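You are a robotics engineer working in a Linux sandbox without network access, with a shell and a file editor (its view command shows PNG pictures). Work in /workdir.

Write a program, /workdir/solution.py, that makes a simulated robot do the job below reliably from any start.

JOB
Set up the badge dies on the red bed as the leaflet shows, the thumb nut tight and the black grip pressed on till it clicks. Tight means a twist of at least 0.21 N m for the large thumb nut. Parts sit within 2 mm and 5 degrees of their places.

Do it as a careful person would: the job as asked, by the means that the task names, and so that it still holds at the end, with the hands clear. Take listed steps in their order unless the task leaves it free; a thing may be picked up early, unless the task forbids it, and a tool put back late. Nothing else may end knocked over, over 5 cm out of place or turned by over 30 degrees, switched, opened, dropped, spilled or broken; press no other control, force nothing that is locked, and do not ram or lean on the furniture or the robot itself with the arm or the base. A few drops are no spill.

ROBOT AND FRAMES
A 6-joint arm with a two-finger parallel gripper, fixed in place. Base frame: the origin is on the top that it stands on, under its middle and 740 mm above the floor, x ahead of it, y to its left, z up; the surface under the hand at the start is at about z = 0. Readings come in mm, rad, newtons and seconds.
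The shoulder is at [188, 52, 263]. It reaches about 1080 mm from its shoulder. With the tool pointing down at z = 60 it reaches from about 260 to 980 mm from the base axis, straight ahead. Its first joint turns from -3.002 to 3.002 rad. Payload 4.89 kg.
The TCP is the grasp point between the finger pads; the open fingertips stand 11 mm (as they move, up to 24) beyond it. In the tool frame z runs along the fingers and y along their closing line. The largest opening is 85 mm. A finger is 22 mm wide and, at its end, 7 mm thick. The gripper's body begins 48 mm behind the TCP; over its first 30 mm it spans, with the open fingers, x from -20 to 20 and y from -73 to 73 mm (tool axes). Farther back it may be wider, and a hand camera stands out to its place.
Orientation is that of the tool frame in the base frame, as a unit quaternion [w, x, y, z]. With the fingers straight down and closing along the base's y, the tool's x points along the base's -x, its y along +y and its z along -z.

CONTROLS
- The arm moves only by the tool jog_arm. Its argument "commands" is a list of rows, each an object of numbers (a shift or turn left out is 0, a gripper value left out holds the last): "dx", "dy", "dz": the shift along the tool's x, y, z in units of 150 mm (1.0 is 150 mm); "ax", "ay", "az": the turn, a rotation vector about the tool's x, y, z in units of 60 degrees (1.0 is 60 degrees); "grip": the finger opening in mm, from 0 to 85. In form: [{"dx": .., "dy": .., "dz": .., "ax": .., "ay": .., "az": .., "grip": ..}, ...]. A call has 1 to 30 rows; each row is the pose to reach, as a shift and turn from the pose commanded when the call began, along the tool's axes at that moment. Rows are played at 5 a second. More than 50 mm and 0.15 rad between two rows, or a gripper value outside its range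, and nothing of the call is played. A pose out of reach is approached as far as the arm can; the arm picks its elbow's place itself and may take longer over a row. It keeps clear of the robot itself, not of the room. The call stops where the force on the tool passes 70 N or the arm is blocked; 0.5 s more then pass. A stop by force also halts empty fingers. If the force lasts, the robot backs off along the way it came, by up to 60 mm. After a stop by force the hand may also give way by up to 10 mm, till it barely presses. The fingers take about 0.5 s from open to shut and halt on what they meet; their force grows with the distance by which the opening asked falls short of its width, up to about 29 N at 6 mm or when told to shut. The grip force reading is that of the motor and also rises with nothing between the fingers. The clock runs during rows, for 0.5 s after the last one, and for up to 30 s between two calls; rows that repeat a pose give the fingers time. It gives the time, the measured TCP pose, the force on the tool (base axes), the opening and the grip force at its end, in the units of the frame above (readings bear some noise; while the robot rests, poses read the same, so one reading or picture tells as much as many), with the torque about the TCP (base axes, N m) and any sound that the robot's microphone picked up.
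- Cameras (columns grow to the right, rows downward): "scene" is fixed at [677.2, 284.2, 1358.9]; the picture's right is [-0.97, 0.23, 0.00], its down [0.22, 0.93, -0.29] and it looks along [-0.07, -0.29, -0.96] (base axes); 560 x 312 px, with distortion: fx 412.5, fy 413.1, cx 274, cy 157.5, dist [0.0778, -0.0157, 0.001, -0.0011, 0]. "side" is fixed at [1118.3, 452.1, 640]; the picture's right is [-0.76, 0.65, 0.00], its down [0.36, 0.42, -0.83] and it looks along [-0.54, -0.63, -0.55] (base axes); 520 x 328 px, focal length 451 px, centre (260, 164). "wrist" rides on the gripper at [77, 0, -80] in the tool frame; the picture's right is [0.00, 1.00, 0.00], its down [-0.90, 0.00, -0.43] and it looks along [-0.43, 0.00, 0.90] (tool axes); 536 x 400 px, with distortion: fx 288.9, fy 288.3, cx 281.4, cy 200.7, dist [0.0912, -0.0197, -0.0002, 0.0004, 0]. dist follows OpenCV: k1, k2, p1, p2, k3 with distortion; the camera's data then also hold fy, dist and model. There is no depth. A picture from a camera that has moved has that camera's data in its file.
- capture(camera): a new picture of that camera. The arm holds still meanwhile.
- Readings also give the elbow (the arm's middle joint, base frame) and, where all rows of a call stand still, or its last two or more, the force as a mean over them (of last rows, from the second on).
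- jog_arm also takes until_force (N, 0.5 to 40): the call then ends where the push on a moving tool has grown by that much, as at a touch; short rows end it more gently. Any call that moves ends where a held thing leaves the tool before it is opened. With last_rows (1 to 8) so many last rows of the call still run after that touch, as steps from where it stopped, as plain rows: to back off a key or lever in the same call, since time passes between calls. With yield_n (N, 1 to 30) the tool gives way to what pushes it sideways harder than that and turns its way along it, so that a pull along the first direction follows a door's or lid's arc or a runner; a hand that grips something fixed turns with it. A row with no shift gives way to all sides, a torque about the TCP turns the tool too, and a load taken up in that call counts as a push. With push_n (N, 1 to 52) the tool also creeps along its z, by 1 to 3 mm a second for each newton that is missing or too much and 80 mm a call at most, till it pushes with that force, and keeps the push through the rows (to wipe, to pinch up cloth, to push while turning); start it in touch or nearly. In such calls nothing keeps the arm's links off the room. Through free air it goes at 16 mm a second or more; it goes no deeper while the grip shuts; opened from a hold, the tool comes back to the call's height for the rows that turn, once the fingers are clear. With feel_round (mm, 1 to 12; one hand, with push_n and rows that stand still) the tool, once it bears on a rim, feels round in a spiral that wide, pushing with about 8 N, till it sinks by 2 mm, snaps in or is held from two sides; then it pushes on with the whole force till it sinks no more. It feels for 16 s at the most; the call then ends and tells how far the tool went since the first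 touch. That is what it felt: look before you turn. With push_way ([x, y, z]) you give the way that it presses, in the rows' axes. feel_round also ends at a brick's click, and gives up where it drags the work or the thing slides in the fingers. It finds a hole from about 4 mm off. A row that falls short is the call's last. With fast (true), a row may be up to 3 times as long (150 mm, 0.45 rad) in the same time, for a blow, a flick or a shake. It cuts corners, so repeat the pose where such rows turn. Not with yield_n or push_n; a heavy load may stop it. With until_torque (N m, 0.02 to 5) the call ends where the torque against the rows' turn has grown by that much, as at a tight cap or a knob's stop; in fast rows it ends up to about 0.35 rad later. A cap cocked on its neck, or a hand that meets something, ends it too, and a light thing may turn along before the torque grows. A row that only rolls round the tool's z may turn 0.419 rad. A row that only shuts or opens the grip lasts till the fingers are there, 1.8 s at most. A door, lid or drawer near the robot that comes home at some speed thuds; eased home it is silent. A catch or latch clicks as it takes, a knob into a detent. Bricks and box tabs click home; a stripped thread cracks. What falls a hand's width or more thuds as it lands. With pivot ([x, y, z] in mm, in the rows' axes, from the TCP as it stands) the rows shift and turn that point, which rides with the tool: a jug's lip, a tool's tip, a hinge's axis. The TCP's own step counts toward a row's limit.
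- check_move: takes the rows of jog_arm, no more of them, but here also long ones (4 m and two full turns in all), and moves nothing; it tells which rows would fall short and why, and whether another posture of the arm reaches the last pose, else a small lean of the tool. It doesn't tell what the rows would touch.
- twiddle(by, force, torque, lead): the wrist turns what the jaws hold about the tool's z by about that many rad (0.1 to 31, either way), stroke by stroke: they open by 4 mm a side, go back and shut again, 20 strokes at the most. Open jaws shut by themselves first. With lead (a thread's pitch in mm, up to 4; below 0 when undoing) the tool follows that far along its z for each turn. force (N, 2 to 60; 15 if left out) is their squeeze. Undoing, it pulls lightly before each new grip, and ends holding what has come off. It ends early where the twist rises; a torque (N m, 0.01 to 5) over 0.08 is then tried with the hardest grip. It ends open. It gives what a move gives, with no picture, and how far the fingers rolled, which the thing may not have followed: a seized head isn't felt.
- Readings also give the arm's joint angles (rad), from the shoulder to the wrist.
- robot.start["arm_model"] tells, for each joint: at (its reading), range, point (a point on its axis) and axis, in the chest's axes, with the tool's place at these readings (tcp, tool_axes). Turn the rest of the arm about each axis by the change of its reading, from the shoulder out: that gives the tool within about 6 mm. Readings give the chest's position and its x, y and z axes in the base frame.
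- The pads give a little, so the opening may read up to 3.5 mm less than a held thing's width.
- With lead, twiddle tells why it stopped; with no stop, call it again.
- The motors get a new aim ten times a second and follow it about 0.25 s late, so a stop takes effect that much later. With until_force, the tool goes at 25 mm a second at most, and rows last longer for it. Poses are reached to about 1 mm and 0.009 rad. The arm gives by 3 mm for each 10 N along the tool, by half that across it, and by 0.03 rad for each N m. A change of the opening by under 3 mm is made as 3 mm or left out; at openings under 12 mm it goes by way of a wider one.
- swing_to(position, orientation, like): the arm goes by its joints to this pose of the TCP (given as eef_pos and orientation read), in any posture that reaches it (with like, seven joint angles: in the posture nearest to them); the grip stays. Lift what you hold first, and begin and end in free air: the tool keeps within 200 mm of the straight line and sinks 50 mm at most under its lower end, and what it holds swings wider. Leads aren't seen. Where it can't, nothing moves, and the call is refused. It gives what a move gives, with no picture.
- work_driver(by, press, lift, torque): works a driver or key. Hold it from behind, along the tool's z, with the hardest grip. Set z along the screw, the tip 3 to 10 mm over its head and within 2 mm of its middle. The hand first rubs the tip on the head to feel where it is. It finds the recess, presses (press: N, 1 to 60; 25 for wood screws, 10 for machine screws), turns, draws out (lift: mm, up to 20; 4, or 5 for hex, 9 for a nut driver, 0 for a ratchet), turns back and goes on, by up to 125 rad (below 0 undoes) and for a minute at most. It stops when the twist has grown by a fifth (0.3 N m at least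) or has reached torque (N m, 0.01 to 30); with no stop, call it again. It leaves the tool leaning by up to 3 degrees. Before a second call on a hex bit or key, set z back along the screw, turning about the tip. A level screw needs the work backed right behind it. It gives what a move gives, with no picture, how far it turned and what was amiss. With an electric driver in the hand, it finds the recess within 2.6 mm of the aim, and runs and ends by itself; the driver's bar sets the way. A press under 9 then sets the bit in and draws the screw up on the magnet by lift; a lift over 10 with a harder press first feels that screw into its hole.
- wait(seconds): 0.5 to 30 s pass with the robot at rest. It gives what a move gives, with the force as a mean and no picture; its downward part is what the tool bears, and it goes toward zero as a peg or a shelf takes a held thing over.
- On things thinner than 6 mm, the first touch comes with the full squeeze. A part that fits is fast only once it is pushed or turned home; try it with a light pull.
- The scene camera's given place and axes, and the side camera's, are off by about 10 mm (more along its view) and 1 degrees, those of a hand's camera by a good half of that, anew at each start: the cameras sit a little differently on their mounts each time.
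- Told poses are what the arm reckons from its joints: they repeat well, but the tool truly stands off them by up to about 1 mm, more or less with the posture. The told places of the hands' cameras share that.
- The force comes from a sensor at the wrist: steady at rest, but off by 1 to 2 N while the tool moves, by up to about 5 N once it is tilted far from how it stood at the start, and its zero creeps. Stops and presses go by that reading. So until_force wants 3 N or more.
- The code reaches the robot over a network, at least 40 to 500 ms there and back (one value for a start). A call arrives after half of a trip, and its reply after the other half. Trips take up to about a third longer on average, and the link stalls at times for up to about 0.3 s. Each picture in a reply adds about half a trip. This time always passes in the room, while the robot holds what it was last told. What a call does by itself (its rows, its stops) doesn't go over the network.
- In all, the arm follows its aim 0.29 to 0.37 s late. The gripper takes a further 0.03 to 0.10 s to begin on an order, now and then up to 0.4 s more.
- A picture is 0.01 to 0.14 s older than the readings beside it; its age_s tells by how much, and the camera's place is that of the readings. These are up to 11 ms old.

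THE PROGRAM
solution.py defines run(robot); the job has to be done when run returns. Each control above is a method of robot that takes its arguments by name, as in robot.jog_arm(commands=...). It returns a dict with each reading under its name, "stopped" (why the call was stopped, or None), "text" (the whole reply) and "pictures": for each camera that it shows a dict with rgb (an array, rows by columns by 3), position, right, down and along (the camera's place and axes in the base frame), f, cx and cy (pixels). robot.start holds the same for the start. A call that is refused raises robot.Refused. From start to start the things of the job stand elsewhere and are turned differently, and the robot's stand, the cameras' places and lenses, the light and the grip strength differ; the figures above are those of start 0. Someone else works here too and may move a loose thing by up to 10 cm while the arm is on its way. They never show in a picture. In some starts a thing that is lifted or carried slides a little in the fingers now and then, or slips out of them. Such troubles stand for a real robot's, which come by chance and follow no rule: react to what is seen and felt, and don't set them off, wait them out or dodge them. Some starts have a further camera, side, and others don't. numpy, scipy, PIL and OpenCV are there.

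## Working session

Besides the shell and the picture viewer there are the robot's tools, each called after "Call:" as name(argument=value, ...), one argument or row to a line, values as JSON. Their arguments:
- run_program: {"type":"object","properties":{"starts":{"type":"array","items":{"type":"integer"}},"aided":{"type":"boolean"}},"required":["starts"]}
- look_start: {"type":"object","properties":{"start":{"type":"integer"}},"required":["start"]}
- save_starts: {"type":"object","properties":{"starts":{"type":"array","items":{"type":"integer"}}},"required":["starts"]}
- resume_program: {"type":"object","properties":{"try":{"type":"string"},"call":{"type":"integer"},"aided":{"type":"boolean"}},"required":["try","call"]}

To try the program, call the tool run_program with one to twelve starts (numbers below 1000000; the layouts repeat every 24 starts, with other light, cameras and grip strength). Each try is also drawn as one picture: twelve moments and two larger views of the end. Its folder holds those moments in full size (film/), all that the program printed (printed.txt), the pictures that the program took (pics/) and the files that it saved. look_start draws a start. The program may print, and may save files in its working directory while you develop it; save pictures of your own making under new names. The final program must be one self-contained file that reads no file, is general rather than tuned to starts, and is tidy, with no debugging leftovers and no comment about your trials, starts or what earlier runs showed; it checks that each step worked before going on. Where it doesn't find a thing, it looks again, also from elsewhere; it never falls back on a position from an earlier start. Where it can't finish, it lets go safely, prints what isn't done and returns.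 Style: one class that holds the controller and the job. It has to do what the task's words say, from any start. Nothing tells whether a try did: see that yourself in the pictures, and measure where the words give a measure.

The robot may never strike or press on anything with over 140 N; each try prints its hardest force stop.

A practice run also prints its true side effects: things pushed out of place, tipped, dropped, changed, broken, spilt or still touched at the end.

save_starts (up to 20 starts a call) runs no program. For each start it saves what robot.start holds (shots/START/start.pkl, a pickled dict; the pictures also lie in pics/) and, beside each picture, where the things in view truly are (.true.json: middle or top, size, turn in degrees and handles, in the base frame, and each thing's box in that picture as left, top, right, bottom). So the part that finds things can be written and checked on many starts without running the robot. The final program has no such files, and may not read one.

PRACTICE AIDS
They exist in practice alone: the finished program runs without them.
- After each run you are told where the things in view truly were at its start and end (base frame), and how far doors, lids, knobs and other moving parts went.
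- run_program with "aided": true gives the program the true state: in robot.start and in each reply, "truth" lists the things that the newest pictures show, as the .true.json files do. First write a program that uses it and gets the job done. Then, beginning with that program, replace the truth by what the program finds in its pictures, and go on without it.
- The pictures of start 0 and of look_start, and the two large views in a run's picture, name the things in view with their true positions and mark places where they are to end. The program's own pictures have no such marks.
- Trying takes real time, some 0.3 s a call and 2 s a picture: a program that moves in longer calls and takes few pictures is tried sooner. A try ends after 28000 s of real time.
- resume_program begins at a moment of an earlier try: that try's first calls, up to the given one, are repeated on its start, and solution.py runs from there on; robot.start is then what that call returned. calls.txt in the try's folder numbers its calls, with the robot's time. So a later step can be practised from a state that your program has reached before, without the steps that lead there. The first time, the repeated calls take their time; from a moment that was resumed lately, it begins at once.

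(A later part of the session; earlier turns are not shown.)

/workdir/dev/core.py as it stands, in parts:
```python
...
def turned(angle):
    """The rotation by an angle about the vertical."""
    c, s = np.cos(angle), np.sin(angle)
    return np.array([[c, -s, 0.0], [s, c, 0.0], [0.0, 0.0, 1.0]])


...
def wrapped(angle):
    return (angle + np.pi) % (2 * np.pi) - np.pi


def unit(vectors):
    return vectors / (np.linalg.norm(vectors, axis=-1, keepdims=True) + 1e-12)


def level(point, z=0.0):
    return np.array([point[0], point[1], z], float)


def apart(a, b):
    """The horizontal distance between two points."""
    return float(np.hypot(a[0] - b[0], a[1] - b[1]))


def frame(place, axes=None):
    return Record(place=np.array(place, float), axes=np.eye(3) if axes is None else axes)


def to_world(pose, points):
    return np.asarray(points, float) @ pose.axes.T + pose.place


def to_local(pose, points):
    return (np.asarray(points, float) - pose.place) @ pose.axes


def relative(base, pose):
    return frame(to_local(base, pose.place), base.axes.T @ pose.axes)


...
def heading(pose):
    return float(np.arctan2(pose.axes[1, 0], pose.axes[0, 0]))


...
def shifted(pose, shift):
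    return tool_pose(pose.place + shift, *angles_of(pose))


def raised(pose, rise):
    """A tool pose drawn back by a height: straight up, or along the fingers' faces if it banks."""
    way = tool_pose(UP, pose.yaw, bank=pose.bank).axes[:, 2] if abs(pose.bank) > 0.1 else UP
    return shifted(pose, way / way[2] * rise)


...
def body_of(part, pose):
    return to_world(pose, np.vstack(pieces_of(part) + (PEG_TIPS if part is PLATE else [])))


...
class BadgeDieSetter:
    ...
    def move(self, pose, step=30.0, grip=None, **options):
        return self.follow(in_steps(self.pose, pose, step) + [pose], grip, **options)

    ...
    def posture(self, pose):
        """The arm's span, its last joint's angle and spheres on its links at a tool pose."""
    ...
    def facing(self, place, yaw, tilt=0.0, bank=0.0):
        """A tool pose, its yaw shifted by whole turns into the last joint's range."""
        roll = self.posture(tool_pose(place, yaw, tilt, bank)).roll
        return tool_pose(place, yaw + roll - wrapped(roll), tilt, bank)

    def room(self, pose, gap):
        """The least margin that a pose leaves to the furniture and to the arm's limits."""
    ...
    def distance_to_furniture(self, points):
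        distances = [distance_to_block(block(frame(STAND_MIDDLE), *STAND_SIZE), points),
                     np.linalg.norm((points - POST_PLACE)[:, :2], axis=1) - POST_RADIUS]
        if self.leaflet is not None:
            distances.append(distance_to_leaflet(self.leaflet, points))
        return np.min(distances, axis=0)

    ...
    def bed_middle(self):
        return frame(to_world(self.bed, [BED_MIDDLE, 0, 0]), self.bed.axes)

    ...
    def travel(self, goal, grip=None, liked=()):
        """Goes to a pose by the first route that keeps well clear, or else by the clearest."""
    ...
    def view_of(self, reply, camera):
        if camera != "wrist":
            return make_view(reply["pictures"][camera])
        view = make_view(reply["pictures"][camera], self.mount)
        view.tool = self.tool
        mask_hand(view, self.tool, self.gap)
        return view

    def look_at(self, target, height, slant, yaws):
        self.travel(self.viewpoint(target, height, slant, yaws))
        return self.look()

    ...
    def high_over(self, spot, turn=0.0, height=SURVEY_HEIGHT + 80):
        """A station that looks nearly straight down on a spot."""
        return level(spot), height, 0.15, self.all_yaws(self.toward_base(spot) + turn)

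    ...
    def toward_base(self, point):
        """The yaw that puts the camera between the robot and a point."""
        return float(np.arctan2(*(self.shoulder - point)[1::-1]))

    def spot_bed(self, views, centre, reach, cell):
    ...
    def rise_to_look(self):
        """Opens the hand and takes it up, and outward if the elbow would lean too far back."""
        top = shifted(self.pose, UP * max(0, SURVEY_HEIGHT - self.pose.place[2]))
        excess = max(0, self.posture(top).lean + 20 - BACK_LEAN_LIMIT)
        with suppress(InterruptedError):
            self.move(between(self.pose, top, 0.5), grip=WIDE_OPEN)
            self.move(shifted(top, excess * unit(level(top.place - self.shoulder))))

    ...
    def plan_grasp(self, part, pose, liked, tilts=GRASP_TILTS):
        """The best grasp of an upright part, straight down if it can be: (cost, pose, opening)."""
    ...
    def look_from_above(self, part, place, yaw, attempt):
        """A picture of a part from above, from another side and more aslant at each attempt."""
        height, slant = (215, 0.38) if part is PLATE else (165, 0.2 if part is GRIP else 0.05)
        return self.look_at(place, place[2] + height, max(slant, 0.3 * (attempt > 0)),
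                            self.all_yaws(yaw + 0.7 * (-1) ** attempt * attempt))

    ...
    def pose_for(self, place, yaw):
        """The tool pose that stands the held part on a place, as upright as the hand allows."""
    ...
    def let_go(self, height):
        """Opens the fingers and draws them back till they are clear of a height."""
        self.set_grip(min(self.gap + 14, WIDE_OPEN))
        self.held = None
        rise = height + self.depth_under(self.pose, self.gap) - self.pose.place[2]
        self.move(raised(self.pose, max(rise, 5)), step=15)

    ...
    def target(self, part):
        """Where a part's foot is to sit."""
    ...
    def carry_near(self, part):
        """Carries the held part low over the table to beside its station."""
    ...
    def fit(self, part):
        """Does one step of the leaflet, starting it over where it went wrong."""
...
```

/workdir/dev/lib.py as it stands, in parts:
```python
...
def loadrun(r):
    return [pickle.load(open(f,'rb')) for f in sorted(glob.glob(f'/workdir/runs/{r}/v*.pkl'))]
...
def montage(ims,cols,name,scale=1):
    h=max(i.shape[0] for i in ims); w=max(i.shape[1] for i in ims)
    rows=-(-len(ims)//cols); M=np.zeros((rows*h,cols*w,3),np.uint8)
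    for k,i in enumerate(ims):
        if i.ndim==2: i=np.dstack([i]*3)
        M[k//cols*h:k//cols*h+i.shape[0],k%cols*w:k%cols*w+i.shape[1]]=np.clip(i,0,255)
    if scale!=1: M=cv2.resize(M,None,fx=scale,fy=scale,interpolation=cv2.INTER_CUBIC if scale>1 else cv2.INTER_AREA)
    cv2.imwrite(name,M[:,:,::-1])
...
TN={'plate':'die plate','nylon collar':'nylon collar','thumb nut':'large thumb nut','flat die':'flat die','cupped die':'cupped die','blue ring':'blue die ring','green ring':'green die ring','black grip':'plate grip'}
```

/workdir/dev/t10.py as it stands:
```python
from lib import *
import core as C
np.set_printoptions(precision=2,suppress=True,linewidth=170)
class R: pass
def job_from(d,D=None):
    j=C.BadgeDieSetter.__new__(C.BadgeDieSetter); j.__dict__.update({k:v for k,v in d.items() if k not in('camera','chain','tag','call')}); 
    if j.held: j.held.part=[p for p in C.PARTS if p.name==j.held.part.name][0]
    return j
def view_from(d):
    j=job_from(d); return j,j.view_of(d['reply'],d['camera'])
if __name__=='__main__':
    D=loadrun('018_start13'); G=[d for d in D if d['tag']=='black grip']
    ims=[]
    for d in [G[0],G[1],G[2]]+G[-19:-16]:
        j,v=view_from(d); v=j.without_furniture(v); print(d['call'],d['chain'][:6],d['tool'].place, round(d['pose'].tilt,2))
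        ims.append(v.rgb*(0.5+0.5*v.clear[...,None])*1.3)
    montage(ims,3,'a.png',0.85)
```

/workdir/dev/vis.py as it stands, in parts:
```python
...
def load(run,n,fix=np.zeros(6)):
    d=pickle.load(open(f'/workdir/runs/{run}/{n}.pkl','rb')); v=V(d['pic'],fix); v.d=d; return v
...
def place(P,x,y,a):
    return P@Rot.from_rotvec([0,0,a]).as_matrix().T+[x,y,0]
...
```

Call:
save_starts(
  starts=[2200,2201,2202,2203,2204,2205,2206,2207,2208,2209,2210,2211,2212,2213,2214,2215,2216,2217,2218,2219],
)

```text
shots/2200: start.pkl, pics/000_scene.true.json, pics/000_wrist.true.json, pics/000_side.true.json
shots/2201: start.pkl, pics/000_scene.true.json, pics/000_wrist.true.json, pics/000_side.true.json
shots/2202: start.pkl, pics/000_scene.true.json, pics/000_wrist.true.json, pics/000_side.true.json
shots/2203: start.pkl, pics/000_scene.true.json, pics/000_wrist.true.json, pics/000_side.true.json
shots/2204: start.pkl, pics/000_scene.true.json, pics/000_wrist.true.json, pics/000_side.true.json
shots/2205: start.pkl, pics/000_scene.true.json, pics/000_wrist.true.json, pics/000_side.true.json
shots/2206: start.pkl, pics/000_scene.true.json, pics/000_wrist.true.json, pics/000_side.true.json
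shots/2207: start.pkl, pics/000_scene.true.json, pics/000_wrist.true.json, pics/000_side.true.json
shots/2208: start.pkl, pics/000_scene.true.json, pics/000_wrist.true.json, pics/000_side.true.json
shots/2209: start.pkl, pics/000_scene.true.json, pics/000_wrist.true.json, pics/000_side.true.json
shots/2210: start.pkl, pics/000_scene.true.json, pics/000_wrist.true.json, pics/000_side.true.json
shots/2211: start.pkl, pics/000_scene.true.json, pics/000_wrist.true.json, pics/000_side.true.json
shots/2212: start.pkl, pics/000_scene.true.json, pics/000_wrist.true.json, pics/000_side.true.json
shots/2213: start.pkl, pics/000_scene.true.json, pics/000_wrist.true.json, pics/000_side.true.json
shots/2214: start.pkl, pics/000_scene.true.json, pics/000_wrist.true.json, pics/000_side.true.json
shots/2215: start.pkl, pics/000_scene.true.json, pics/000_wrist.true.json, pics/000_side.true.json
shots/2216: start.pkl, pics/000_scene.true.json, pics/000_wrist.true.json, pics/000_side.true.json
shots/2217: start.pkl, pics/000_scene.true.json, pics/000_wrist.true.json, pics/000_side.true.json
shots/2218: start.pkl, pics/000_scene.true.json, pics/000_wrist.true.json, pics/000_side.true.json
shots/2219: start.pkl, pics/000_scene.true.json, pics/000_wrist.true.json, pics/000_side.true.json
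```

Call:
save_starts(
  starts=[2220,2221,2222,2223,2224,2225,2226,2227,2228,2229,2230,2231,2232,2233,2234,2235,2236,2237,2238,2239],
)

```text
shots/2220: start.pkl, pics/000_scene.true.json, pics/000_wrist.true.json, pics/000_side.true.json
shots/2221: start.pkl, pics/000_scene.true.json, pics/000_wrist.true.json, pics/000_side.true.json
shots/2222: start.pkl, pics/000_scene.true.json, pics/000_wrist.true.json, pics/000_side.true.json
shots/2223: start.pkl, pics/000_scene.true.json, pics/000_wrist.true.json, pics/000_side.true.json
shots/2224: start.pkl, pics/000_scene.true.json, pics/000_wrist.true.json, pics/000_side.true.json
shots/2225: start.pkl, pics/000_scene.true.json, pics/000_wrist.true.json, pics/000_side.true.json
shots/2226: start.pkl, pics/000_scene.true.json, pics/000_wrist.true.json, pics/000_side.true.json
shots/2227: start.pkl, pics/000_scene.true.json, pics/000_wrist.true.json, pics/000_side.true.json
shots/2228: start.pkl, pics/000_scene.true.json, pics/000_wrist.true.json, pics/000_side.true.json
shots/2229: start.pkl, pics/000_scene.true.json, pics/000_wrist.true.json, pics/000_side.true.json
shots/2230: start.pkl, pics/000_scene.true.json, pics/000_wrist.true.json, pics/000_side.true.json
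shots/2231: start.pkl, pics/000_scene.true.json, pics/000_wrist.true.json, pics/000_side.true.json
shots/2232: start.pkl, pics/000_scene.true.json, pics/000_wrist.true.json, pics/000_side.true.json
shots/2233: start.pkl, pics/000_scene.true.json, pics/000_wrist.true.json, pics/000_side.true.json
shots/2234: start.pkl, pics/000_scene.true.json, pics/000_wrist.true.json, pics/000_side.true.json
shots/2235: start.pkl, pics/000_scene.true.json, pics/000_wrist.true.json, pics/000_side.true.json
shots/2236: start.pkl, pics/000_scene.true.json, pics/000_wrist.true.json, pics/000_side.true.json
shots/2237: start.pkl, pics/000_scene.true.json, pics/000_wrist.true.json, pics/000_side.true.json
shots/2238: start.pkl, pics/000_scene.true.json, pics/000_wrist.true.json, pics/000_side.true.json
shots/2239: start.pkl, pics/000_scene.true.json, pics/000_wrist.true.json, pics/000_side.true.json
```

```bash
cd /workdir/dev; python3 - <<'E'
import json
d=json.load(open('../shots/2028/pics/000_scene.true.json'))
for t in d['things']: print({k:v for k,v in t.items() if k!='box'})
print([k for k in d])
E
sed -n 270,295p p5_job.py; grep -l "true.json" *.py; cat t29.py | head -60
```

```text
{'name': 'die plate', 'centre': [792.0, -206.0, 12.0], 'size': [212.0, 46.0, 24.0], 'yaw': 4.0, 'tilt': 0, 'foot_top_z': [0.0, 24.0]}
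{'name': 'nylon collar', 'centre': [538.0, -9.0, 6.0], 'size': [22.0, 22.0, 11.0], 'yaw': 124.0, 'tilt': 0, 'foot_top_z': [0.0, 11.0]}
{'name': 'flat die', 'centre': [306.0, -248.0, 13.0], 'size': [46.0, 46.0, 26.0], 'yaw': -122.0, 'tilt': 0, 'foot_top_z': [0.0, 26.0]}
{'name': 'blue die ring', 'centre': [733.0, -13.0, 8.0], 'size': [48.0, 48.0, 16.0], 'yaw': 166.0, 'tilt': 0, 'foot_top_z': [0.0, 16.0]}
{'name': 'cupped die', 'centre': [926.0, -5.0, 13.0], 'size': [46.0, 46.0, 26.0], 'yaw': -53.0, 'tilt': 0, 'foot_top_z': [0.0, 26.0]}
{'name': 'green die ring', 'centre': [394.0, -90.0, 8.0], 'size': [48.0, 48.0, 16.0], 'yaw': 130.0, 'tilt': 0, 'foot_top_z': [0.0, 16.0]}
{'name': 'large thumb nut', 'centre': [477.0, 9.0, 8.0], 'size': [30.0, 30.0, 15.0], 'yaw': -23.0, 'tilt': 0, 'foot_top_z': [0.0, 15.0]}
{'name': 'plate grip', 'centre': [312.0, -57.0, 13.0], 'size': [22.0, 22.0, 26.0], 'yaw': -47.0, 'tilt': 0, 'foot_top_z': [0.0, 26.0]}
{'name': 'leaflet', 'centre': [560.0, -410.0, 133.0], 'size': [420.0, 193.0, 265.0], 'yaw': -173.0, 'tilt': 0, 'foot_top_z': [0.0, 265.0]}
['time_s', 'things']
        grid = grid_around(self.bed_middle().place, 450, 15)
        bare = cv2.blur(seen_from_above(self.overview, "wood", grid)[0], (7, 7)).ravel()
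        spots = grid.reshape(-1, 3)
        line = np.linspace(-90, 90, 7) if part is PLATE else [0]
        shape = [spots + along * self.bed.axes[:, 0] for along in line]
        clear = np.min([distance_across(obstacle, points) for points in shape
                        for obstacle in self.obstacles(part)], axis=0) - part.radius
        paper = np.min([distance_to_leaflet(self.leaflet, points) for points in shape], axis=0)
        reach = np.linalg.norm((spots - self.shoulder)[:, :2], axis=1)
        cost = (np.linalg.norm(spots - level(self.target(part).place), axis=1)
                + np.linalg.norm(spots - level(self.pose.place), axis=1)
                + 20 * np.maximum(0, 50 - clear) + 10 * np.maximum(0, 110 - paper)
                + 10 * np.maximum(0, abs(reach - 600) - 200) + 2000 * np.maximum(0, 0.8 - bare))
        for _ in range(12):
            spot = spots[cost.argmin()]
            yield spot
            cost[np.linalg.norm(spots - spot, axis=1) < 40] = np.inf

    def set_down(self):
        """Stands the held part on a free spot, from which it can be taken straight down."""
        part, options = self.held.part, []
        obstacles = self.obstacles(part)
        for spot in self.free_spots(part):
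            again, _, _ = self.plan_grasp(part, frame(spot, self.bed.axes), self.work_yaw, [0])
            for yaw in self.work_yaw + np.radians(np.arange(0, 360, 180 if part is PLATE else 30)):
                pose = self.pose_for(spot, yaw)
chk.py
lay.py
mont.py
from t10 import *
D=loadrun('030_start80')
ims=[rgb(d) for d in D if d['call'] in (49,51)]
d=[d for d in D if d['call']==51][0]; j,v=view_from(d)
print(j.bed.place, np.degrees(C.heading(j.bed)))
p=j.loose['plate']; print(C.to_local(j.bed_middle(),C.to_world(p,C.lattice(212,46,0,(2,2,1)))))
print(C.to_local(j.bed_middle(),p.place))
for k,q in j.loose.items(): print(k,C.to_local(p,q.place))
D=loadrun('030_start72'); G=[d for d in D if d['tag']=='flat die']
ims+= [rgb(G[3]),rgb(G[4])]
montage(ims,2,'a.png',1)
```

```bash
cd /workdir/dev; cat > t32.py <<'E'
import pickle, numpy as np, glob, os, json, sys, time
import core as C
from lib import TN
np.set_printoptions(precision=0,suppress=True,linewidth=170)
class Rb:
    class Refused(Exception): pass
class Dry(C.BadgeDieSetter):
    def follow(self,poses,grip=None,**o):
        self.pose=poses[-1]; self.tool=C.frame(self.pose.place,self.pose.axes)
        if grip is not None: self.gap=grip
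        self.maxlean=max(self.maxlean,max(self.posture(p).lean for p in poses))
        return False
    def set_grip(self,g): self.gap=g
    def look(self,camera='wrist'): return C.Record()
    def tour(self,stations):
        for s in stations:
            try: self.look_at(*s); yield C.Record(target=s[0])
            except InterruptedError as e: self.skips.append(str(e)[9:24])
def one(p):
    n=int(p.split('/')[2])
    r=Rb(); r.start=pickle.load(open(p,'rb'))
    T={}
    for f in glob.glob(os.path.dirname(p)+'/pics/*.true.json'):
        T.update({t['name']:t for t in json.load(open(f))['things']})
    j=Dry(r); j.skips=[]; j.maxlean=-999
    hints=[j.spot_bed([j.view_of(r.start,k)],j.shoulder,1000,6) for k in r.start['pictures'] if k!='wrist']
    hints=[h for h in hints if h is not None]
    if not hints or 'leaflet' not in T: return f'{n} no hint/leaflet'
    mid=hints[0]; L=T['leaflet']
    out=[]
    try:
        j.rise_to_look()
        k=len(list(j.tour([j.high_over(mid.place)])))
        spots=sorted([C.to_world(mid,[a,0,0]) for a in(-290,0,290)],key=lambda s:C.apart(s,j.shoulder))
        k2=len(list(j.tour(j.high_over(s) for s in spots)))
        ax=C.turned(np.radians(L['yaw']))
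        if (np.array(L['centre'])-mid.place)@ax[:,1]<0: ax=ax@C.turned(np.pi)
        j.leaflet=C.frame(C.level(L['centre'])-ax[:,1]*(L['size'][1]/2+3),ax)
        home=j.toward_base(mid.place); home+=C.wrapped(2*(C.heading(mid)-home))/2
        k3=len(list(j.tour((C.level(mid.place,16),h+16,s,home+t+np.array([0,.25,-.25,.5,-.5])) for t,h,s in [(-2.3,160,.3),(-1.2,240,.4),(0,160,.45),(1.2,160,.25),(2.3,230,.3)])))
        if (k,k2)!=(1,3) or k3<4: out.append(f'views {k} {k2} {k3}')
        j.bed=C.frame(mid.place-12.2*mid.axes[:,0],mid.axes)
        al=[j.facing(C.level(j.bed.place,80),C.heading(j.bed)+t) for t in(0,np.pi)]
        j.work_yaw=min(al,key=lambda p:abs(j.posture(p).roll)).yaw
        for part in C.PARTS:
            if TN[part.name] in T:
                t=T[TN[part.name]]; j.loose[part.name]=C.frame(C.level(t['centre']),C.turned(np.radians(t['yaw'])))
        for part in C.PARTS:
            stage='x'
            try:
                if part.name in j.loose:
                    pose=j.loose[part.name]
                    cost,g,op=j.plan_grasp(part,pose,j.work_yaw)
                    if cost>=C.AWKWARD: out.append(f'{part.name} cost {cost:.0f} tilt {g.tilt}')
                    stage='look'; j.look_from_above(part,pose.place,g.yaw,0)
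                    stage='hover'; j.travel(C.raised(g,C.HOVER),grip=op); j.move(g); j.gap=part.width
                    if part is not C.PLATE: pose=C.frame(pose.place,C.turned(g.yaw))
                    j.held=C.Record(part=part,seat=C.relative(j.tool,pose),seen=None); del j.loose[part.name]
                    stage='carry'
                    if g.tilt==0: j.carry_near(part)
                    else: out.append(f'{part.name} tilt {g.tilt}')
                    t=j.target(part); j.move(j.pose_for(t.place,C.heading(t))); j.let_go(70)
                t=j.target(part)
                stage='close'; j.travel(j.facing(C.level(t.place,81),j.work_yaw),grip=85)
                stage='insp'; j.look_from_above(part,t.place,j.work_yaw,0)
            except InterruptedError as e:
                out.append(f'FAIL {part.name} {stage} {e}'); j.held=None
            j.fitted[part.name]=j.target(part)
        j.travel(C.shifted(j.pose,C.UP*40))
    except InterruptedError as e: out.append('FAIL '+str(e))
    return f'{n} L{n%24} lean {j.maxlean:.0f} {out} {j.skips}' if out or j.skips or j.maxlean>100 else None
if __name__=='__main__':
    from multiprocessing import Pool
    ps=sorted(glob.glob('../shots/*/start.pkl'), key=lambda s:int(s.split('/')[2]))
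    if len(sys.argv)>1: ps=[p for p in ps if int(p.split('/')[2])>=int(sys.argv[1])]
    with Pool(2) as P:
        for o in P.imap(one,ps):
            if o: print(o,flush=True)
    print(len(ps))
E
time OMP_NUM_THREADS=1 timeout 560 python3 t32.py
```

```text
2 L2 lean 93 ['flat die tilt 0.15'] []
4 no hint/leaflet
6 no hint/leaflet
7 no hint/leaflet
9 no hint/leaflet
10 no hint/leaflet
11 no hint/leaflet
12 L12 lean 77 ['black grip tilt -0.3'] []
13 no hint/leaflet
14 L14 lean 79 ['nylon collar tilt 0.15', 'black grip tilt 0.15'] []
15 no hint/leaflet
17 L17 lean 91 ['cupped die tilt 0.15'] []
18 L18 lean 91 ['nylon collar tilt 0.15', 'black grip tilt -0.15'] []
19 L19 lean 93 ['blue ring tilt 0.3'] []
20 no hint/leaflet
21 L21 lean 91 ['plate cost 71 tilt 0', 'nylon collar tilt 0.15'] []
30 no hint/leaflet
54 no hint/leaflet
78 L6 lean 90 ['FAIL plate carry there is no clear way for the arm', 'nylon collar tilt -0.6', 'green ring tilt 0.15'] []
100 L4 lean 86 ['blue ring tilt 0.15', 'black grip tilt 0.15'] []
102 no hint/leaflet
103 no hint/leaflet
104 L8 lean 119 [] []
105 L9 lean 92 ['thumb nut tilt 0.3', 'black grip tilt -0.15'] []
106 no hint/leaflet
107 L11 lean 84 ['thumb nut tilt 0.15'] []
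108 L12 lean 56 ['black grip tilt -0.3'] []
109 L13 lean 107 ['flat die tilt -0.15', 'black grip tilt -0.45'] []
110 L14 lean 85 ['nylon collar tilt 0.15', 'black grip tilt 0.15'] []
111 no hint/leaflet
112 no hint/leaflet
113 L17 lean 82 ['cupped die tilt 0.15'] []
114 L18 lean 99 ['nylon collar tilt 0.15', 'black grip tilt -0.15'] []
115 L19 lean 95 ['blue ring tilt 0.3'] []
116 L20 lean 115 ['blue ring tilt 0.3'] []
117 no hint/leaflet
118 no hint/leaflet
119 no hint/leaflet
120 no hint/leaflet
121 no hint/leaflet
122 L2 lean 90 ['flat die tilt 0.15'] []
123 no hint/leaflet
124 L4 lean 86 ['blue ring tilt 0.15', 'black grip tilt 0.15'] []
126 no hint/leaflet
127 L7 lean 95 ['cupped die tilt -0.15', 'green ring tilt 0.3'] []
129 no hint/leaflet
130 L10 lean 92 ['cupped die tilt 0.3'] []
131 L11 lean 121 ['thumb nut tilt 0.15'] []
132 no hint/leaflet
133 no hint/leaflet
134 no hint/leaflet
137 L17 lean 79 ['cupped die tilt 0.15'] []
138 L18 lean 91 ['nylon collar tilt 0.15', 'black grip tilt -0.15'] []
139 no hint/leaflet
140 L20 lean 96 ['blue ring tilt 0.3'] []
150 L6 lean 90 ['nylon collar tilt -0.6', 'green ring tilt 0.15'] []
174 L6 lean 89 ['FAIL plate carry there is no clear way for the arm', 'nylon collar tilt -0.6', 'green ring tilt 0.15'] []
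198 no hint/leaflet
222 L6 lean 83 ['FAIL plate carry there is no clear way for the arm', 'nylon collar tilt 0.6', 'green ring tilt 0.15'] []
246 L6 lean 76 ['FAIL plate carry there is no clear way for the arm', 'nylon collar tilt -0.6', 'green ring tilt 0.15', 'FAIL black grip carry there is no clear way for the arm'] []
270 L6 lean 95 ['FAIL plate carry there is no clear way for the arm', 'nylon collar tilt -0.6', 'green ring tilt 0.15'] []
294 L6 lean 95 ['FAIL plate carry there is no clear way for the arm', 'nylon collar tilt -0.6', 'green ring tilt 0.15'] []
318 no hint/leaflet
342 L6 lean 97 ['FAIL plate carry there is no clear way for the arm', 'nylon collar tilt -0.6', 'green ring tilt 0.15'] []
366 L6 lean 98 ['FAIL plate carry there is no clear way for the arm', 'nylon collar tilt -0.6', 'green ring tilt 0.15'] []
390 no hint/leaflet
414 no hint/leaflet
438 no hint/leaflet
462 no hint/leaflet
486 L6 lean 99 ['FAIL plate carry there is no clear way for the arm', 'nylon collar tilt -0.6', 'green ring tilt -0.15', 'FAIL black grip carry there is no clear way for the arm'] []
510 L6 lean 93 ['FAIL plate carry there is no clear way for the arm', 'nylon collar tilt -0.6', 'green ring tilt -0.15', 'FAIL black grip carry there is no clear way for the arm'] []
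534 L6 lean 90 ['FAIL plate carry there is no clear way for the arm', 'nylon collar tilt -0.6', 'green ring tilt 0.15'] []
558 no hint/leaflet
582 L6 lean 86 ['FAIL plate carry there is no clear way for the arm', 'nylon collar tilt 0.6', 'green ring tilt 0.15'] []
2028 L12 lean 88 ['black grip tilt -0.3'] []
2052 L12 lean 100 ['green ring cost 39 tilt 0', 'black grip tilt -0.3'] []
2076 L12 lean 56 ['black grip tilt -0.3'] []
2100 L12 lean 72 ['black grip tilt -0.3'] []
2124 L12 lean 94 ['black grip tilt -0.3'] []
2148 L12 lean 73 ['black grip tilt -0.3'] []
2172 no hint/leaflet
2196 L12 lean 71 ['black grip tilt -0.3'] []
2201 L17 lean 89 ['cupped die tilt 0.15'] []
2202 L18 lean 74 ['nylon collar tilt 0.15', 'black grip tilt -0.15'] []
2203 no hint/leaflet
2204 L20 lean 85 ['blue ring tilt 0.3'] []
2205 L21 lean 95 ['nylon collar tilt 0.15'] []
2207 no hint/leaflet
2208 no hint/leaflet
2209 no hint/leaflet
2210 L2 lean 69 ['flat die tilt 0.15'] []
2212 no hint/leaflet
2213 L5 lean 101 [] []
2214 L6 lean 93 ['FAIL plate carry there is no clear way for the arm', 'nylon collar tilt -0.6', 'green ring tilt 0.15'] []
2215 no hint/leaflet
2216 no hint/leaflet
2217 no hint/leaflet
2218 L10 lean 90 ['cupped die tilt 0.3'] []
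2219 L11 lean 93 ['thumb nut tilt 0.15'] []
2220 L12 lean 72 ['black grip tilt -0.3'] []
2221 L13 lean 92 ['flat die tilt -0.15', 'black grip tilt -0.45'] []
2222 L14 lean 91 ['nylon collar tilt 0.15', 'black grip tilt 0.15'] []
2225 no hint/leaflet
2226 no hint/leaflet
2227 L19 lean 46 ['blue ring tilt 0.3'] []
2228 no hint/leaflet
2229 no hint/leaflet
2231 no hint/leaflet
2234 L2 lean 93 ['flat die tilt -0.15'] []
2236 L4 lean 82 ['blue ring tilt 0.15', 'black grip tilt 0.15'] []
2237 no hint/leaflet
2238 L6 lean 76 ['FAIL plate carry there is no clear way for the arm', 'nylon collar tilt -0.6', 'green ring tilt 0.15'] []
2239 no hint/leaflet
135
real	2m22.383s
user	4m35.133s
sys	0m1.695s
```

```bash
cd /workdir/dev; for d in ../runs/*; do n=${d##*start}; if [ $((n%24)) = 6 ]; then echo $d $(ls $d/v*.pkl 2>/dev/null | wc -l) $(wc -l < $d/calls.txt); grep -h "ROUTE\|INTERR\|FAILED\|DONE\|Stopped" $d/printed.txt; fi; done 2>/dev/null
```

```text
../runs/010_start6 1 3
../runs/012_start30 26 53
../runs/015_start6 70 227
../runs/017_start6 62 209
../runs/022_start54 0 8
Stopped: the red bed was not found. Not done: plate, nylon collar, thumb nut, flat die, cupped die, blue ring, green ring, black grip.
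../runs/024_start54 0 6
FAILED the red bed was not found
../runs/029_start198 4 11
../runs/029_start318 4 11
../runs/029_start54 4 11
../runs/029_start558 4 11
../runs/030_start78 244 917
../runs/042_start2022 0 224
```

```bash
cd /workdir/dev; cat > t33.py <<'E'
from t10 import *
import json
for r in ('017_start6','030_start78','012_start30'):
    D=loadrun(r); d=D[-1]
    print(r,'bed',d['bed'].place,np.degrees(C.heading(d['bed'])),'leaflet',d['leaflet'].place,np.degrees(C.heading(d['leaflet'])),d['work_yaw'])
import glob,os
import t32
for n in (6,30,78,174,222,246,486):
    T={}
    for f in glob.glob(f'../shots/{n}/pics/*.true.json'): T.update({t['name']:t for t in json.load(open(f))['things']})
    r=t32.Rb(); r.start=pickle.load(open(f'../shots/{n}/start.pkl','rb')); j=t32.Dry(r)
    hints=[j.spot_bed([j.view_of(r.start,k)],j.shoulder,1000,6) for k in r.start['pictures'] if k!='wrist']
    print(n,[(h.place,np.degrees(C.heading(h))) for h in hints if h is not None],T.get('leaflet',{}).get('centre'),T.get('leaflet',{}).get('yaw'),T.get('die plate',{}).get('centre'),T.get('die plate',{}).get('yaw'))
E
python3 t33.py; ls ../runs/042_start2022
```

```text
017_start6 bed [ 187.07 -568.39    0.  ] -93.45463624605114 leaflet [ 414.91 -527.69    0.  ] -93.5 1.510501549842567
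030_start78 bed [ 187.12 -567.14    0.  ] -93.75161056951052 leaflet [ 412.01 -527.74    0.  ] -93.00000000000003 1.5053183701043187
calls.txt
film
film.png
pics
printed.txt
solution.pyTraceback (most recent call last):
  File "/workdir/dev/t33.py", line 5, in <module>
    print(r,'bed',d['bed'].place,np.degrees(C.heading(d['bed'])),'leaflet',d['leaflet'].place,np.degrees(C.heading(d['leaflet'])),d['work_yaw'])
                                                                                                                                  ~^^^^^^^^^^^^
KeyError: 'work_yaw'
```

```bash
cd /workdir/dev; sed -i "s/,'012_start30'//" t33.py; python3 t33.py
```

```text
017_start6 bed [ 187.07 -568.39    0.  ] -93.45463624605114 leaflet [ 414.91 -527.69    0.  ] -93.5 1.510501549842567
030_start78 bed [ 187.12 -567.14    0.  ] -93.75161056951052 leaflet [ 412.01 -527.74    0.  ] -93.00000000000003 1.5053183701043187
6 [(array([ 192., -564.,    0.]), np.float64(84.0)), (array([ 174., -564.,    0.]), np.float64(88.0))] None None [286.0, -721.0, 12.0] -99.0
30 [(array([ 198., -582.,    0.]), np.float64(88.0)), (array([ 180., -576.,    0.]), np.float64(88.0))] None None [286.0, -721.0, 12.0] -99.0
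78 [(array([ 180., -576.,    0.]), np.float64(88.0)), (array([ 186., -588.,    0.]), np.float64(88.0))] [511.0, -536.0, 133.0] -94.0 [286.0, -721.0, 12.0] -99.0
174 [(array([ 192., -582.,    0.]), np.float64(88.0)), (array([ 186., -570.,    0.]), np.float64(88.0))] [510.0, -536.0, 133.0] -94.0 [285.0, -721.0, 12.0] -99.0
222 [(array([ 192., -588.,    0.]), np.float64(88.0)), (array([ 180., -570.,    0.]), np.float64(88.0))] [511.0, -536.0, 133.0] -94.0 [286.0, -721.0, 12.0] -99.0
246 [(array([ 180., -600.,    0.]), np.float64(88.0)), (array([ 192., -576.,    0.]), np.float64(88.0))] [511.0, -536.0, 133.0] -94.0 [286.0, -721.0, 12.0] -99.0
486 [(array([ 174., -570.,    0.]), np.float64(88.0)), (array([ 168., -582.,    0.]), np.float64(88.0))] [510.0, -536.0, 133.0] -94.0 [285.0, -721.0, 12.0] -99.0
```

View /workdir/runs/042_start2022/film.png

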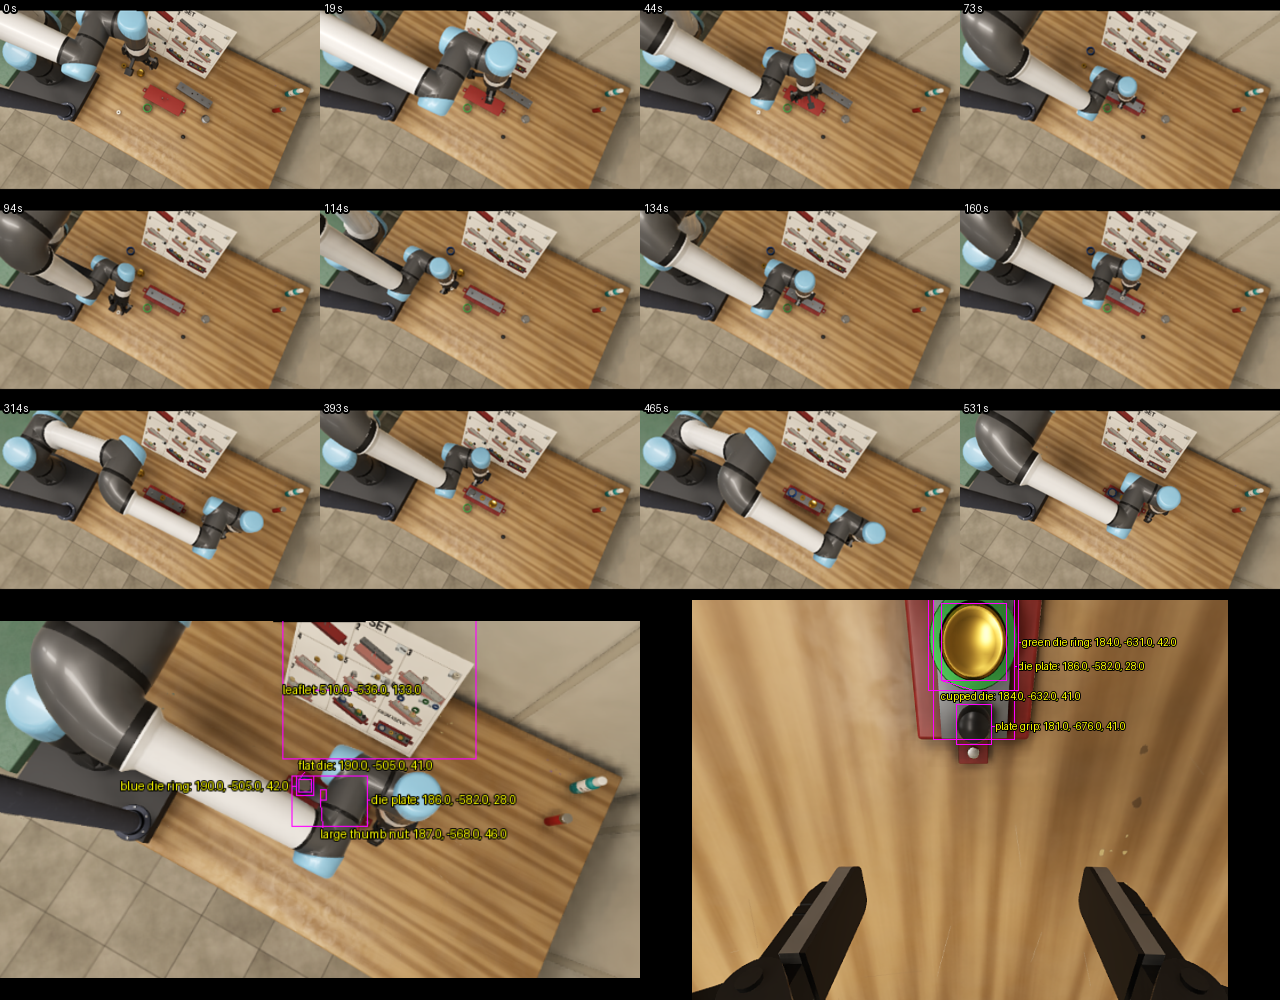

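```bash
cd /workdir/dev; cat > t34.py <<'E'
from t10 import *
import json,glob,os
seen={}
for r in sorted(glob.glob('../runs/*')):
    n=int(r.split('start')[-1]); L=n%24
    fs=sorted(glob.glob(r+'/v*.pkl'))
    if len(fs)<40 or int(os.path.basename(r)[:3])<15: continue
    d=pickle.load(open(fs[-1],'rb'))
    if 'work_yaw' in d: seen[L]=d
out={}
for L in sorted(seen):
    d=seen[L]; j=job_from(d)
    T={}
    for p in glob.glob('../shots/*'):
        if int(os.path.basename(p))%24==L:
            for f in glob.glob(p+'/pics/*.true.json'): T.update({t['name']:t for t in json.load(open(f))['things']})
    roll=j.posture(j.facing(C.level(j.bed.place,80),j.work_yaw)).roll
    print(L,j.bed.place.round(),round(np.degrees(C.heading(j.bed))),'plate rel',round(np.degrees(C.wrapped(np.radians(T['die plate']['yaw'])-C.heading(j.bed)))),'roll',round(roll,2),len(T))
    out[L]=dict(bed=j.bed,leaflet=j.leaflet,T=T)
pickle.dump(out,open('layouts.pkl','wb'))
E
python3 t34.py
```

```text
0 [ 582. -159.    0.] 179 plate rel -160 roll -0.53 10
1 [ 552. -263.    0.] 177 plate rel 168 roll -0.68 9
2 [ 562. -194.    0.] 176 plate rel -12 roll -0.56 11
3 [ 546. -259.    0.] 175 plate rel 176 roll -0.65 11
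4 [ 560. -173.    0.] -179 plate rel -25 roll -0.61 9
5 [ 571. -126.    0.] 2 plate rel -14 roll -0.53 9
6 [ 187. -567.    0.] -94 plate rel -5 roll 0.05 10
7 [ 531. -214.    0.] -179 plate rel -14 roll -0.71 11
8 [ 522. -180.    0.] -173 plate rel 13 roll -0.76 11
9 [ 589. -153.    0.] -174 plate rel 23 roll -0.63 9
10 [ 561. -285.    0.] 176 plate rel -19 roll -0.68 9
11 [ 566. -208.    0.] 179 plate rel -141 roll -0.63 9
12 [ 549. -133.    0.] -178 plate rel -178 roll -0.57 9
13 [ 594. -127.    0.] -173 plate rel 153 roll -0.61 9
14 [ 528. -276.    0.] 174 plate rel -14 roll -0.69 11
15 [ 577. -188.    0.] -175 plate rel 178 roll -0.67 11
16 [ 554. -184.    0.] -175 plate rel 154 roll -0.7 9
17 [ 524. -243.    0.] 180 plate rel 34 roll -0.74 10
18 [ 591. -164.    0.] -174 plate rel -6 roll -0.65 9
19 [ 541. -247.    0.] 177 plate rel -4 roll -0.66 11
20 [ 573. -222.    0.] -178 plate rel -139 roll -0.69 11
21 [ 534. -178.    0.] -176 plate rel -173 roll -0.7 11
22 [ 554. -243.    0.] 180 plate rel -172 roll -0.7 10
23 [ 569. -179.    0.] -173 plate rel 28 roll -0.71 11
```

```bash
cd /workdir/dev; cat > t35.py <<'E'
import pickle, numpy as np, glob, os, json, sys, time
import core as C
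from lib import TN
np.set_printoptions(precision=0,suppress=True,linewidth=170)
LAY=pickle.load(open('layouts.pkl','rb'))
C.fit_part=lambda views,part,pose,fr:(pose,1.0)
C.refind=lambda view,part,pose,r:(pose,1.0)
C.stands_on_its_head=lambda *a:False
C.seen_from_above=lambda views,col,grid:(np.ones(grid.shape[:2],np.float32),None)
class Rb:
    class Refused(Exception): pass
class Dry(C.BadgeDieSetter):
    def follow(self,poses,grip=None,**o):
        self.n+=1
        worst=min(self.room(p,self.gap) for p in poses[::3]+poses[-1:]) if not self.in_travel else 0
        if worst<0: self.ev.append(f'{self.cur.name}:ROOM{worst:.0f}@{sys._getframe(2).f_code.co_name}')
        self.pose=poses[-1]; self.tool=C.frame(self.pose.place,self.pose.axes)
        if grip is not None: self.gap=grip
        return False
    def travel(self,*a,**k):
        self.in_travel=True
        try: super().travel(*a,**k)
        except InterruptedError: self.ev.append(f'{self.cur.name}:noway@{sys._getframe(1).f_code.co_name}'); raise
        finally: self.in_travel=False
    def set_grip(self,g): self.gap=self.held.part.width if self.held and g==0 else g
    def squeeze(self,y=False): self.gap=self.cur.width
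    def look(self,camera='wrist'): return C.Record()
    def take_stock(self,v): return [p for p in C.PARTS if p.name in self.loose]
    def hover_over(self,part):
        self.cur=part; r=super().hover_over(part); self.cur=part; return r
    def above_seat(self,part): return part.entry-part.seat if part is C.NUT else 0
    def tighten(self): return True
    def press_home(self): self.let_go(63); return True
    def set_down(self): self.downs.append(self.held.part.name); super().set_down()
    def draw_plate_clear(self,pose):
        super().draw_plate_clear(pose); self.ev.append('draw')
        along=np.clip(C.to_local(self.bed_middle(),pose.place)[0],-70,70)
        self.loose['plate']=C.frame(pose.place+35*C.unit(C.level(pose.place-C.to_world(self.bed_middle(),[along,0,0]))),pose.axes)
def wf(L):
    mid=C.to_world(L['bed'],[12.2,0,0]); return C.frame(mid,C.turned(np.round(C.heading(L['leaflet'])/(np.pi/2))*np.pi/2))
def setup(A,B,flip):
    r=Rb(); r.start=pickle.load(open(f'../shots/{B}/start.pkl' if B<22 else f'../shots/{B+96}/start.pkl','rb'))
    j=Dry(r); j.ev=[]; j.downs=[]; j.n=0; j.in_travel=False; j.cur=C.PLATE
    j.bed,j.leaflet=LAY[B]['bed'],LAY[B]['leaflet']
    fa,fb=wf(LAY[A]),wf(LAY[B])
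    mirror=np.sign(C.to_local(fa,j.shoulder)[0]*C.to_local(fb,j.shoulder)[0])
    for part in C.PARTS:
        t=LAY[A]['T'][TN[part.name]]; q=C.to_local(fa,C.level(t['centre']))*[mirror,1,1]
        yaw=(np.radians(t['yaw'])-C.heading(fa))*mirror+C.heading(fb)+flip*np.pi
        pose=C.frame(C.to_world(fb,q),C.turned(yaw))
        if j.distance_to_furniture(C.body_of(part,pose)).min()<15 or not 250<C.apart(pose.place,j.shoulder)<900:
            if part is C.PLATE: return None
            continue
        j.loose[part.name]=pose
    al=[j.facing(C.level(j.bed.place,80),C.heading(j.bed)+t) for t in(0,np.pi)]
    j.work_yaw=min(al,key=lambda p:abs(j.posture(p).roll)).yaw
    j.pose=j.facing(C.level(j.bed.place,200),j.work_yaw); j.tool=C.frame(j.pose.place,j.pose.axes)
    return j
def one(a):
    j=setup(*a)
    if j is None: return None
    start=dict(j.loose)
    for part in C.PARTS:
        if part.name not in j.loose: j.fitted[part.name]=j.target(part); continue
        try: j.fit(part)
        except RuntimeError as e:
            j.ev.append(f'FAIL {e} {start[part.name].place} leaf {C.to_local(j.leaflet,start[part.name].place)}'); j.held=None; j.loose.pop(part.name,0); j.fitted[part.name]=j.target(part)
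            j.pose=j.facing(C.level(j.bed.place,200),j.work_yaw)
        if len(sys.argv)>2: break
    many=[d for d in set(j.downs) if j.downs.count(d)>1]
    ev=list(dict.fromkeys(e for e in j.ev if e!='draw'))
    return f'{a} {ev} {many}' if ev or many else ''
if __name__=='__main__':
    from multiprocessing import Pool
    todo=eval(sys.argv[1]); k=0
    with Pool(2) as P:
        for o in P.imap(one,todo):
            k+=o is not None
            if o: print(o,flush=True)
    print(k,'of',len(todo))
E
time OMP_NUM_THREADS=1 timeout 560 python3 t35.py "[(a,a,0) for a in range(24)]+[(a,6,0) for a in range(24)]"
```

```text
(6, 6, 0) [] ['green ring']
(0, 6, 0) ['plate:noway@carry_near', 'FAIL the plate could not be fitted [ 314. -513.    0.] leaf [-10. -98.   0.]', 'blue ring:noway@carry_near', 'FAIL the blue ring could not be fitted [ 120. -755.    0.] leaf [ 242. -279.    0.]'] ['plate', 'blue ring']
(1, 6, 0) ['plate:noway@carry_near', 'FAIL the plate could not be fitted [ 305. -558.    0.] leaf [  36. -105.    0.]'] ['plate']
(3, 6, 0) ['plate:noway@carry_near', 'FAIL the plate could not be fitted [ 310. -441.    0.] leaf [ -81. -106.    0.]', 'flat die:noway@carry_near', 'FAIL the flat die could not be fitted [  63. -538.    0.] leaf [  29. -348.    0.]'] ['green ring', 'flat die', 'plate']
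(4, 6, 0) [] ['green ring']
(5, 6, 0) ['FAIL the blue ring could not be fitted [  38. -542.    0.] leaf [  34. -373.    0.]'] ['blue ring']
(6, 6, 0) [] ['green ring']
(8, 6, 0) ['flat die:noway@carry_near', 'blue ring:noway@carry_near', 'FAIL the blue ring could not be fitted [  24. -847.    0.] leaf [ 339. -371.    0.]'] ['blue ring']
(9, 6, 0) [] ['black grip']
(11, 6, 0) [] ['plate']
(12, 6, 0) ['plate:noway@carry_near', 'FAIL the plate could not be fitted [ 259. -834.    0.] leaf [ 314. -137.    0.]', 'blue ring:noway@carry_near', 'FAIL the blue ring could not be fitted [  66. -775.    0.] leaf [ 265. -333.    0.]'] ['plate', 'blue ring']
(13, 6, 0) ['plate:noway@carry_near', 'FAIL the plate could not be fitted [ 303. -496.    0.] leaf [ -26. -110.    0.]'] ['green ring', 'plate']
(15, 6, 0) ['plate:noway@carry_near', 'FAIL the plate could not be fitted [ 316. -542.    0.] leaf [ 20. -95.   0.]', 'blue ring:noway@carry_near', 'FAIL the blue ring could not be fitted [ -54. -769.    0.] leaf [ 266. -453.    0.]'] ['plate', 'blue ring']
(16, 6, 0) ['plate:noway@carry_near', 'FAIL the plate could not be fitted [ 296. -578.    0.] leaf [  56. -113.    0.]'] ['green ring', 'plate']
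(20, 6, 0) ['plate:noway@carry_near', 'FAIL the plate could not be fitted [  14. -615.    0.] leaf [ 108. -393.    0.]'] ['green ring', 'plate']
(21, 6, 0) ['plate:noway@carry_near', 'FAIL the plate could not be fitted [  83. -629.    0.] leaf [ 119. -323.    0.]'] ['plate']
(22, 6, 0) ['plate:noway@carry_near', 'FAIL the plate could not be fitted [ -14. -639.    0.] leaf [ 133. -419.    0.]', 'blue ring:noway@carry_near', 'FAIL the blue ring could not be fitted [  88. -649.    0.] leaf [ 138. -317.    0.]'] ['black grip', 'plate', 'blue ring']
(23, 6, 0) ['blue ring:noway@carry_near', 'FAIL the blue ring could not be fitted [ -35. -729.    0.] leaf [ 225. -436.    0.]'] ['blue ring']
48 of 48
real	2m16.292s
user	4m20.804s
sys	0m0.240s
```

```bash
cd /workdir/dev; python3 - <<'E'
from lib import *
ims=[]
for n in (6,30,54,78,198,318,390,558,2214):
    s=pickle.load(open(f'../shots/{n}/start.pkl','rb'))
    im=s['pictures']['scene']['rgb'].copy(); cv2.putText(im,str(n),(5,25),0,0.9,(255,255,0),2); ims.append(im)
montage(ims,3,'a.png',0.85)
E
```

```text
(no output)
```

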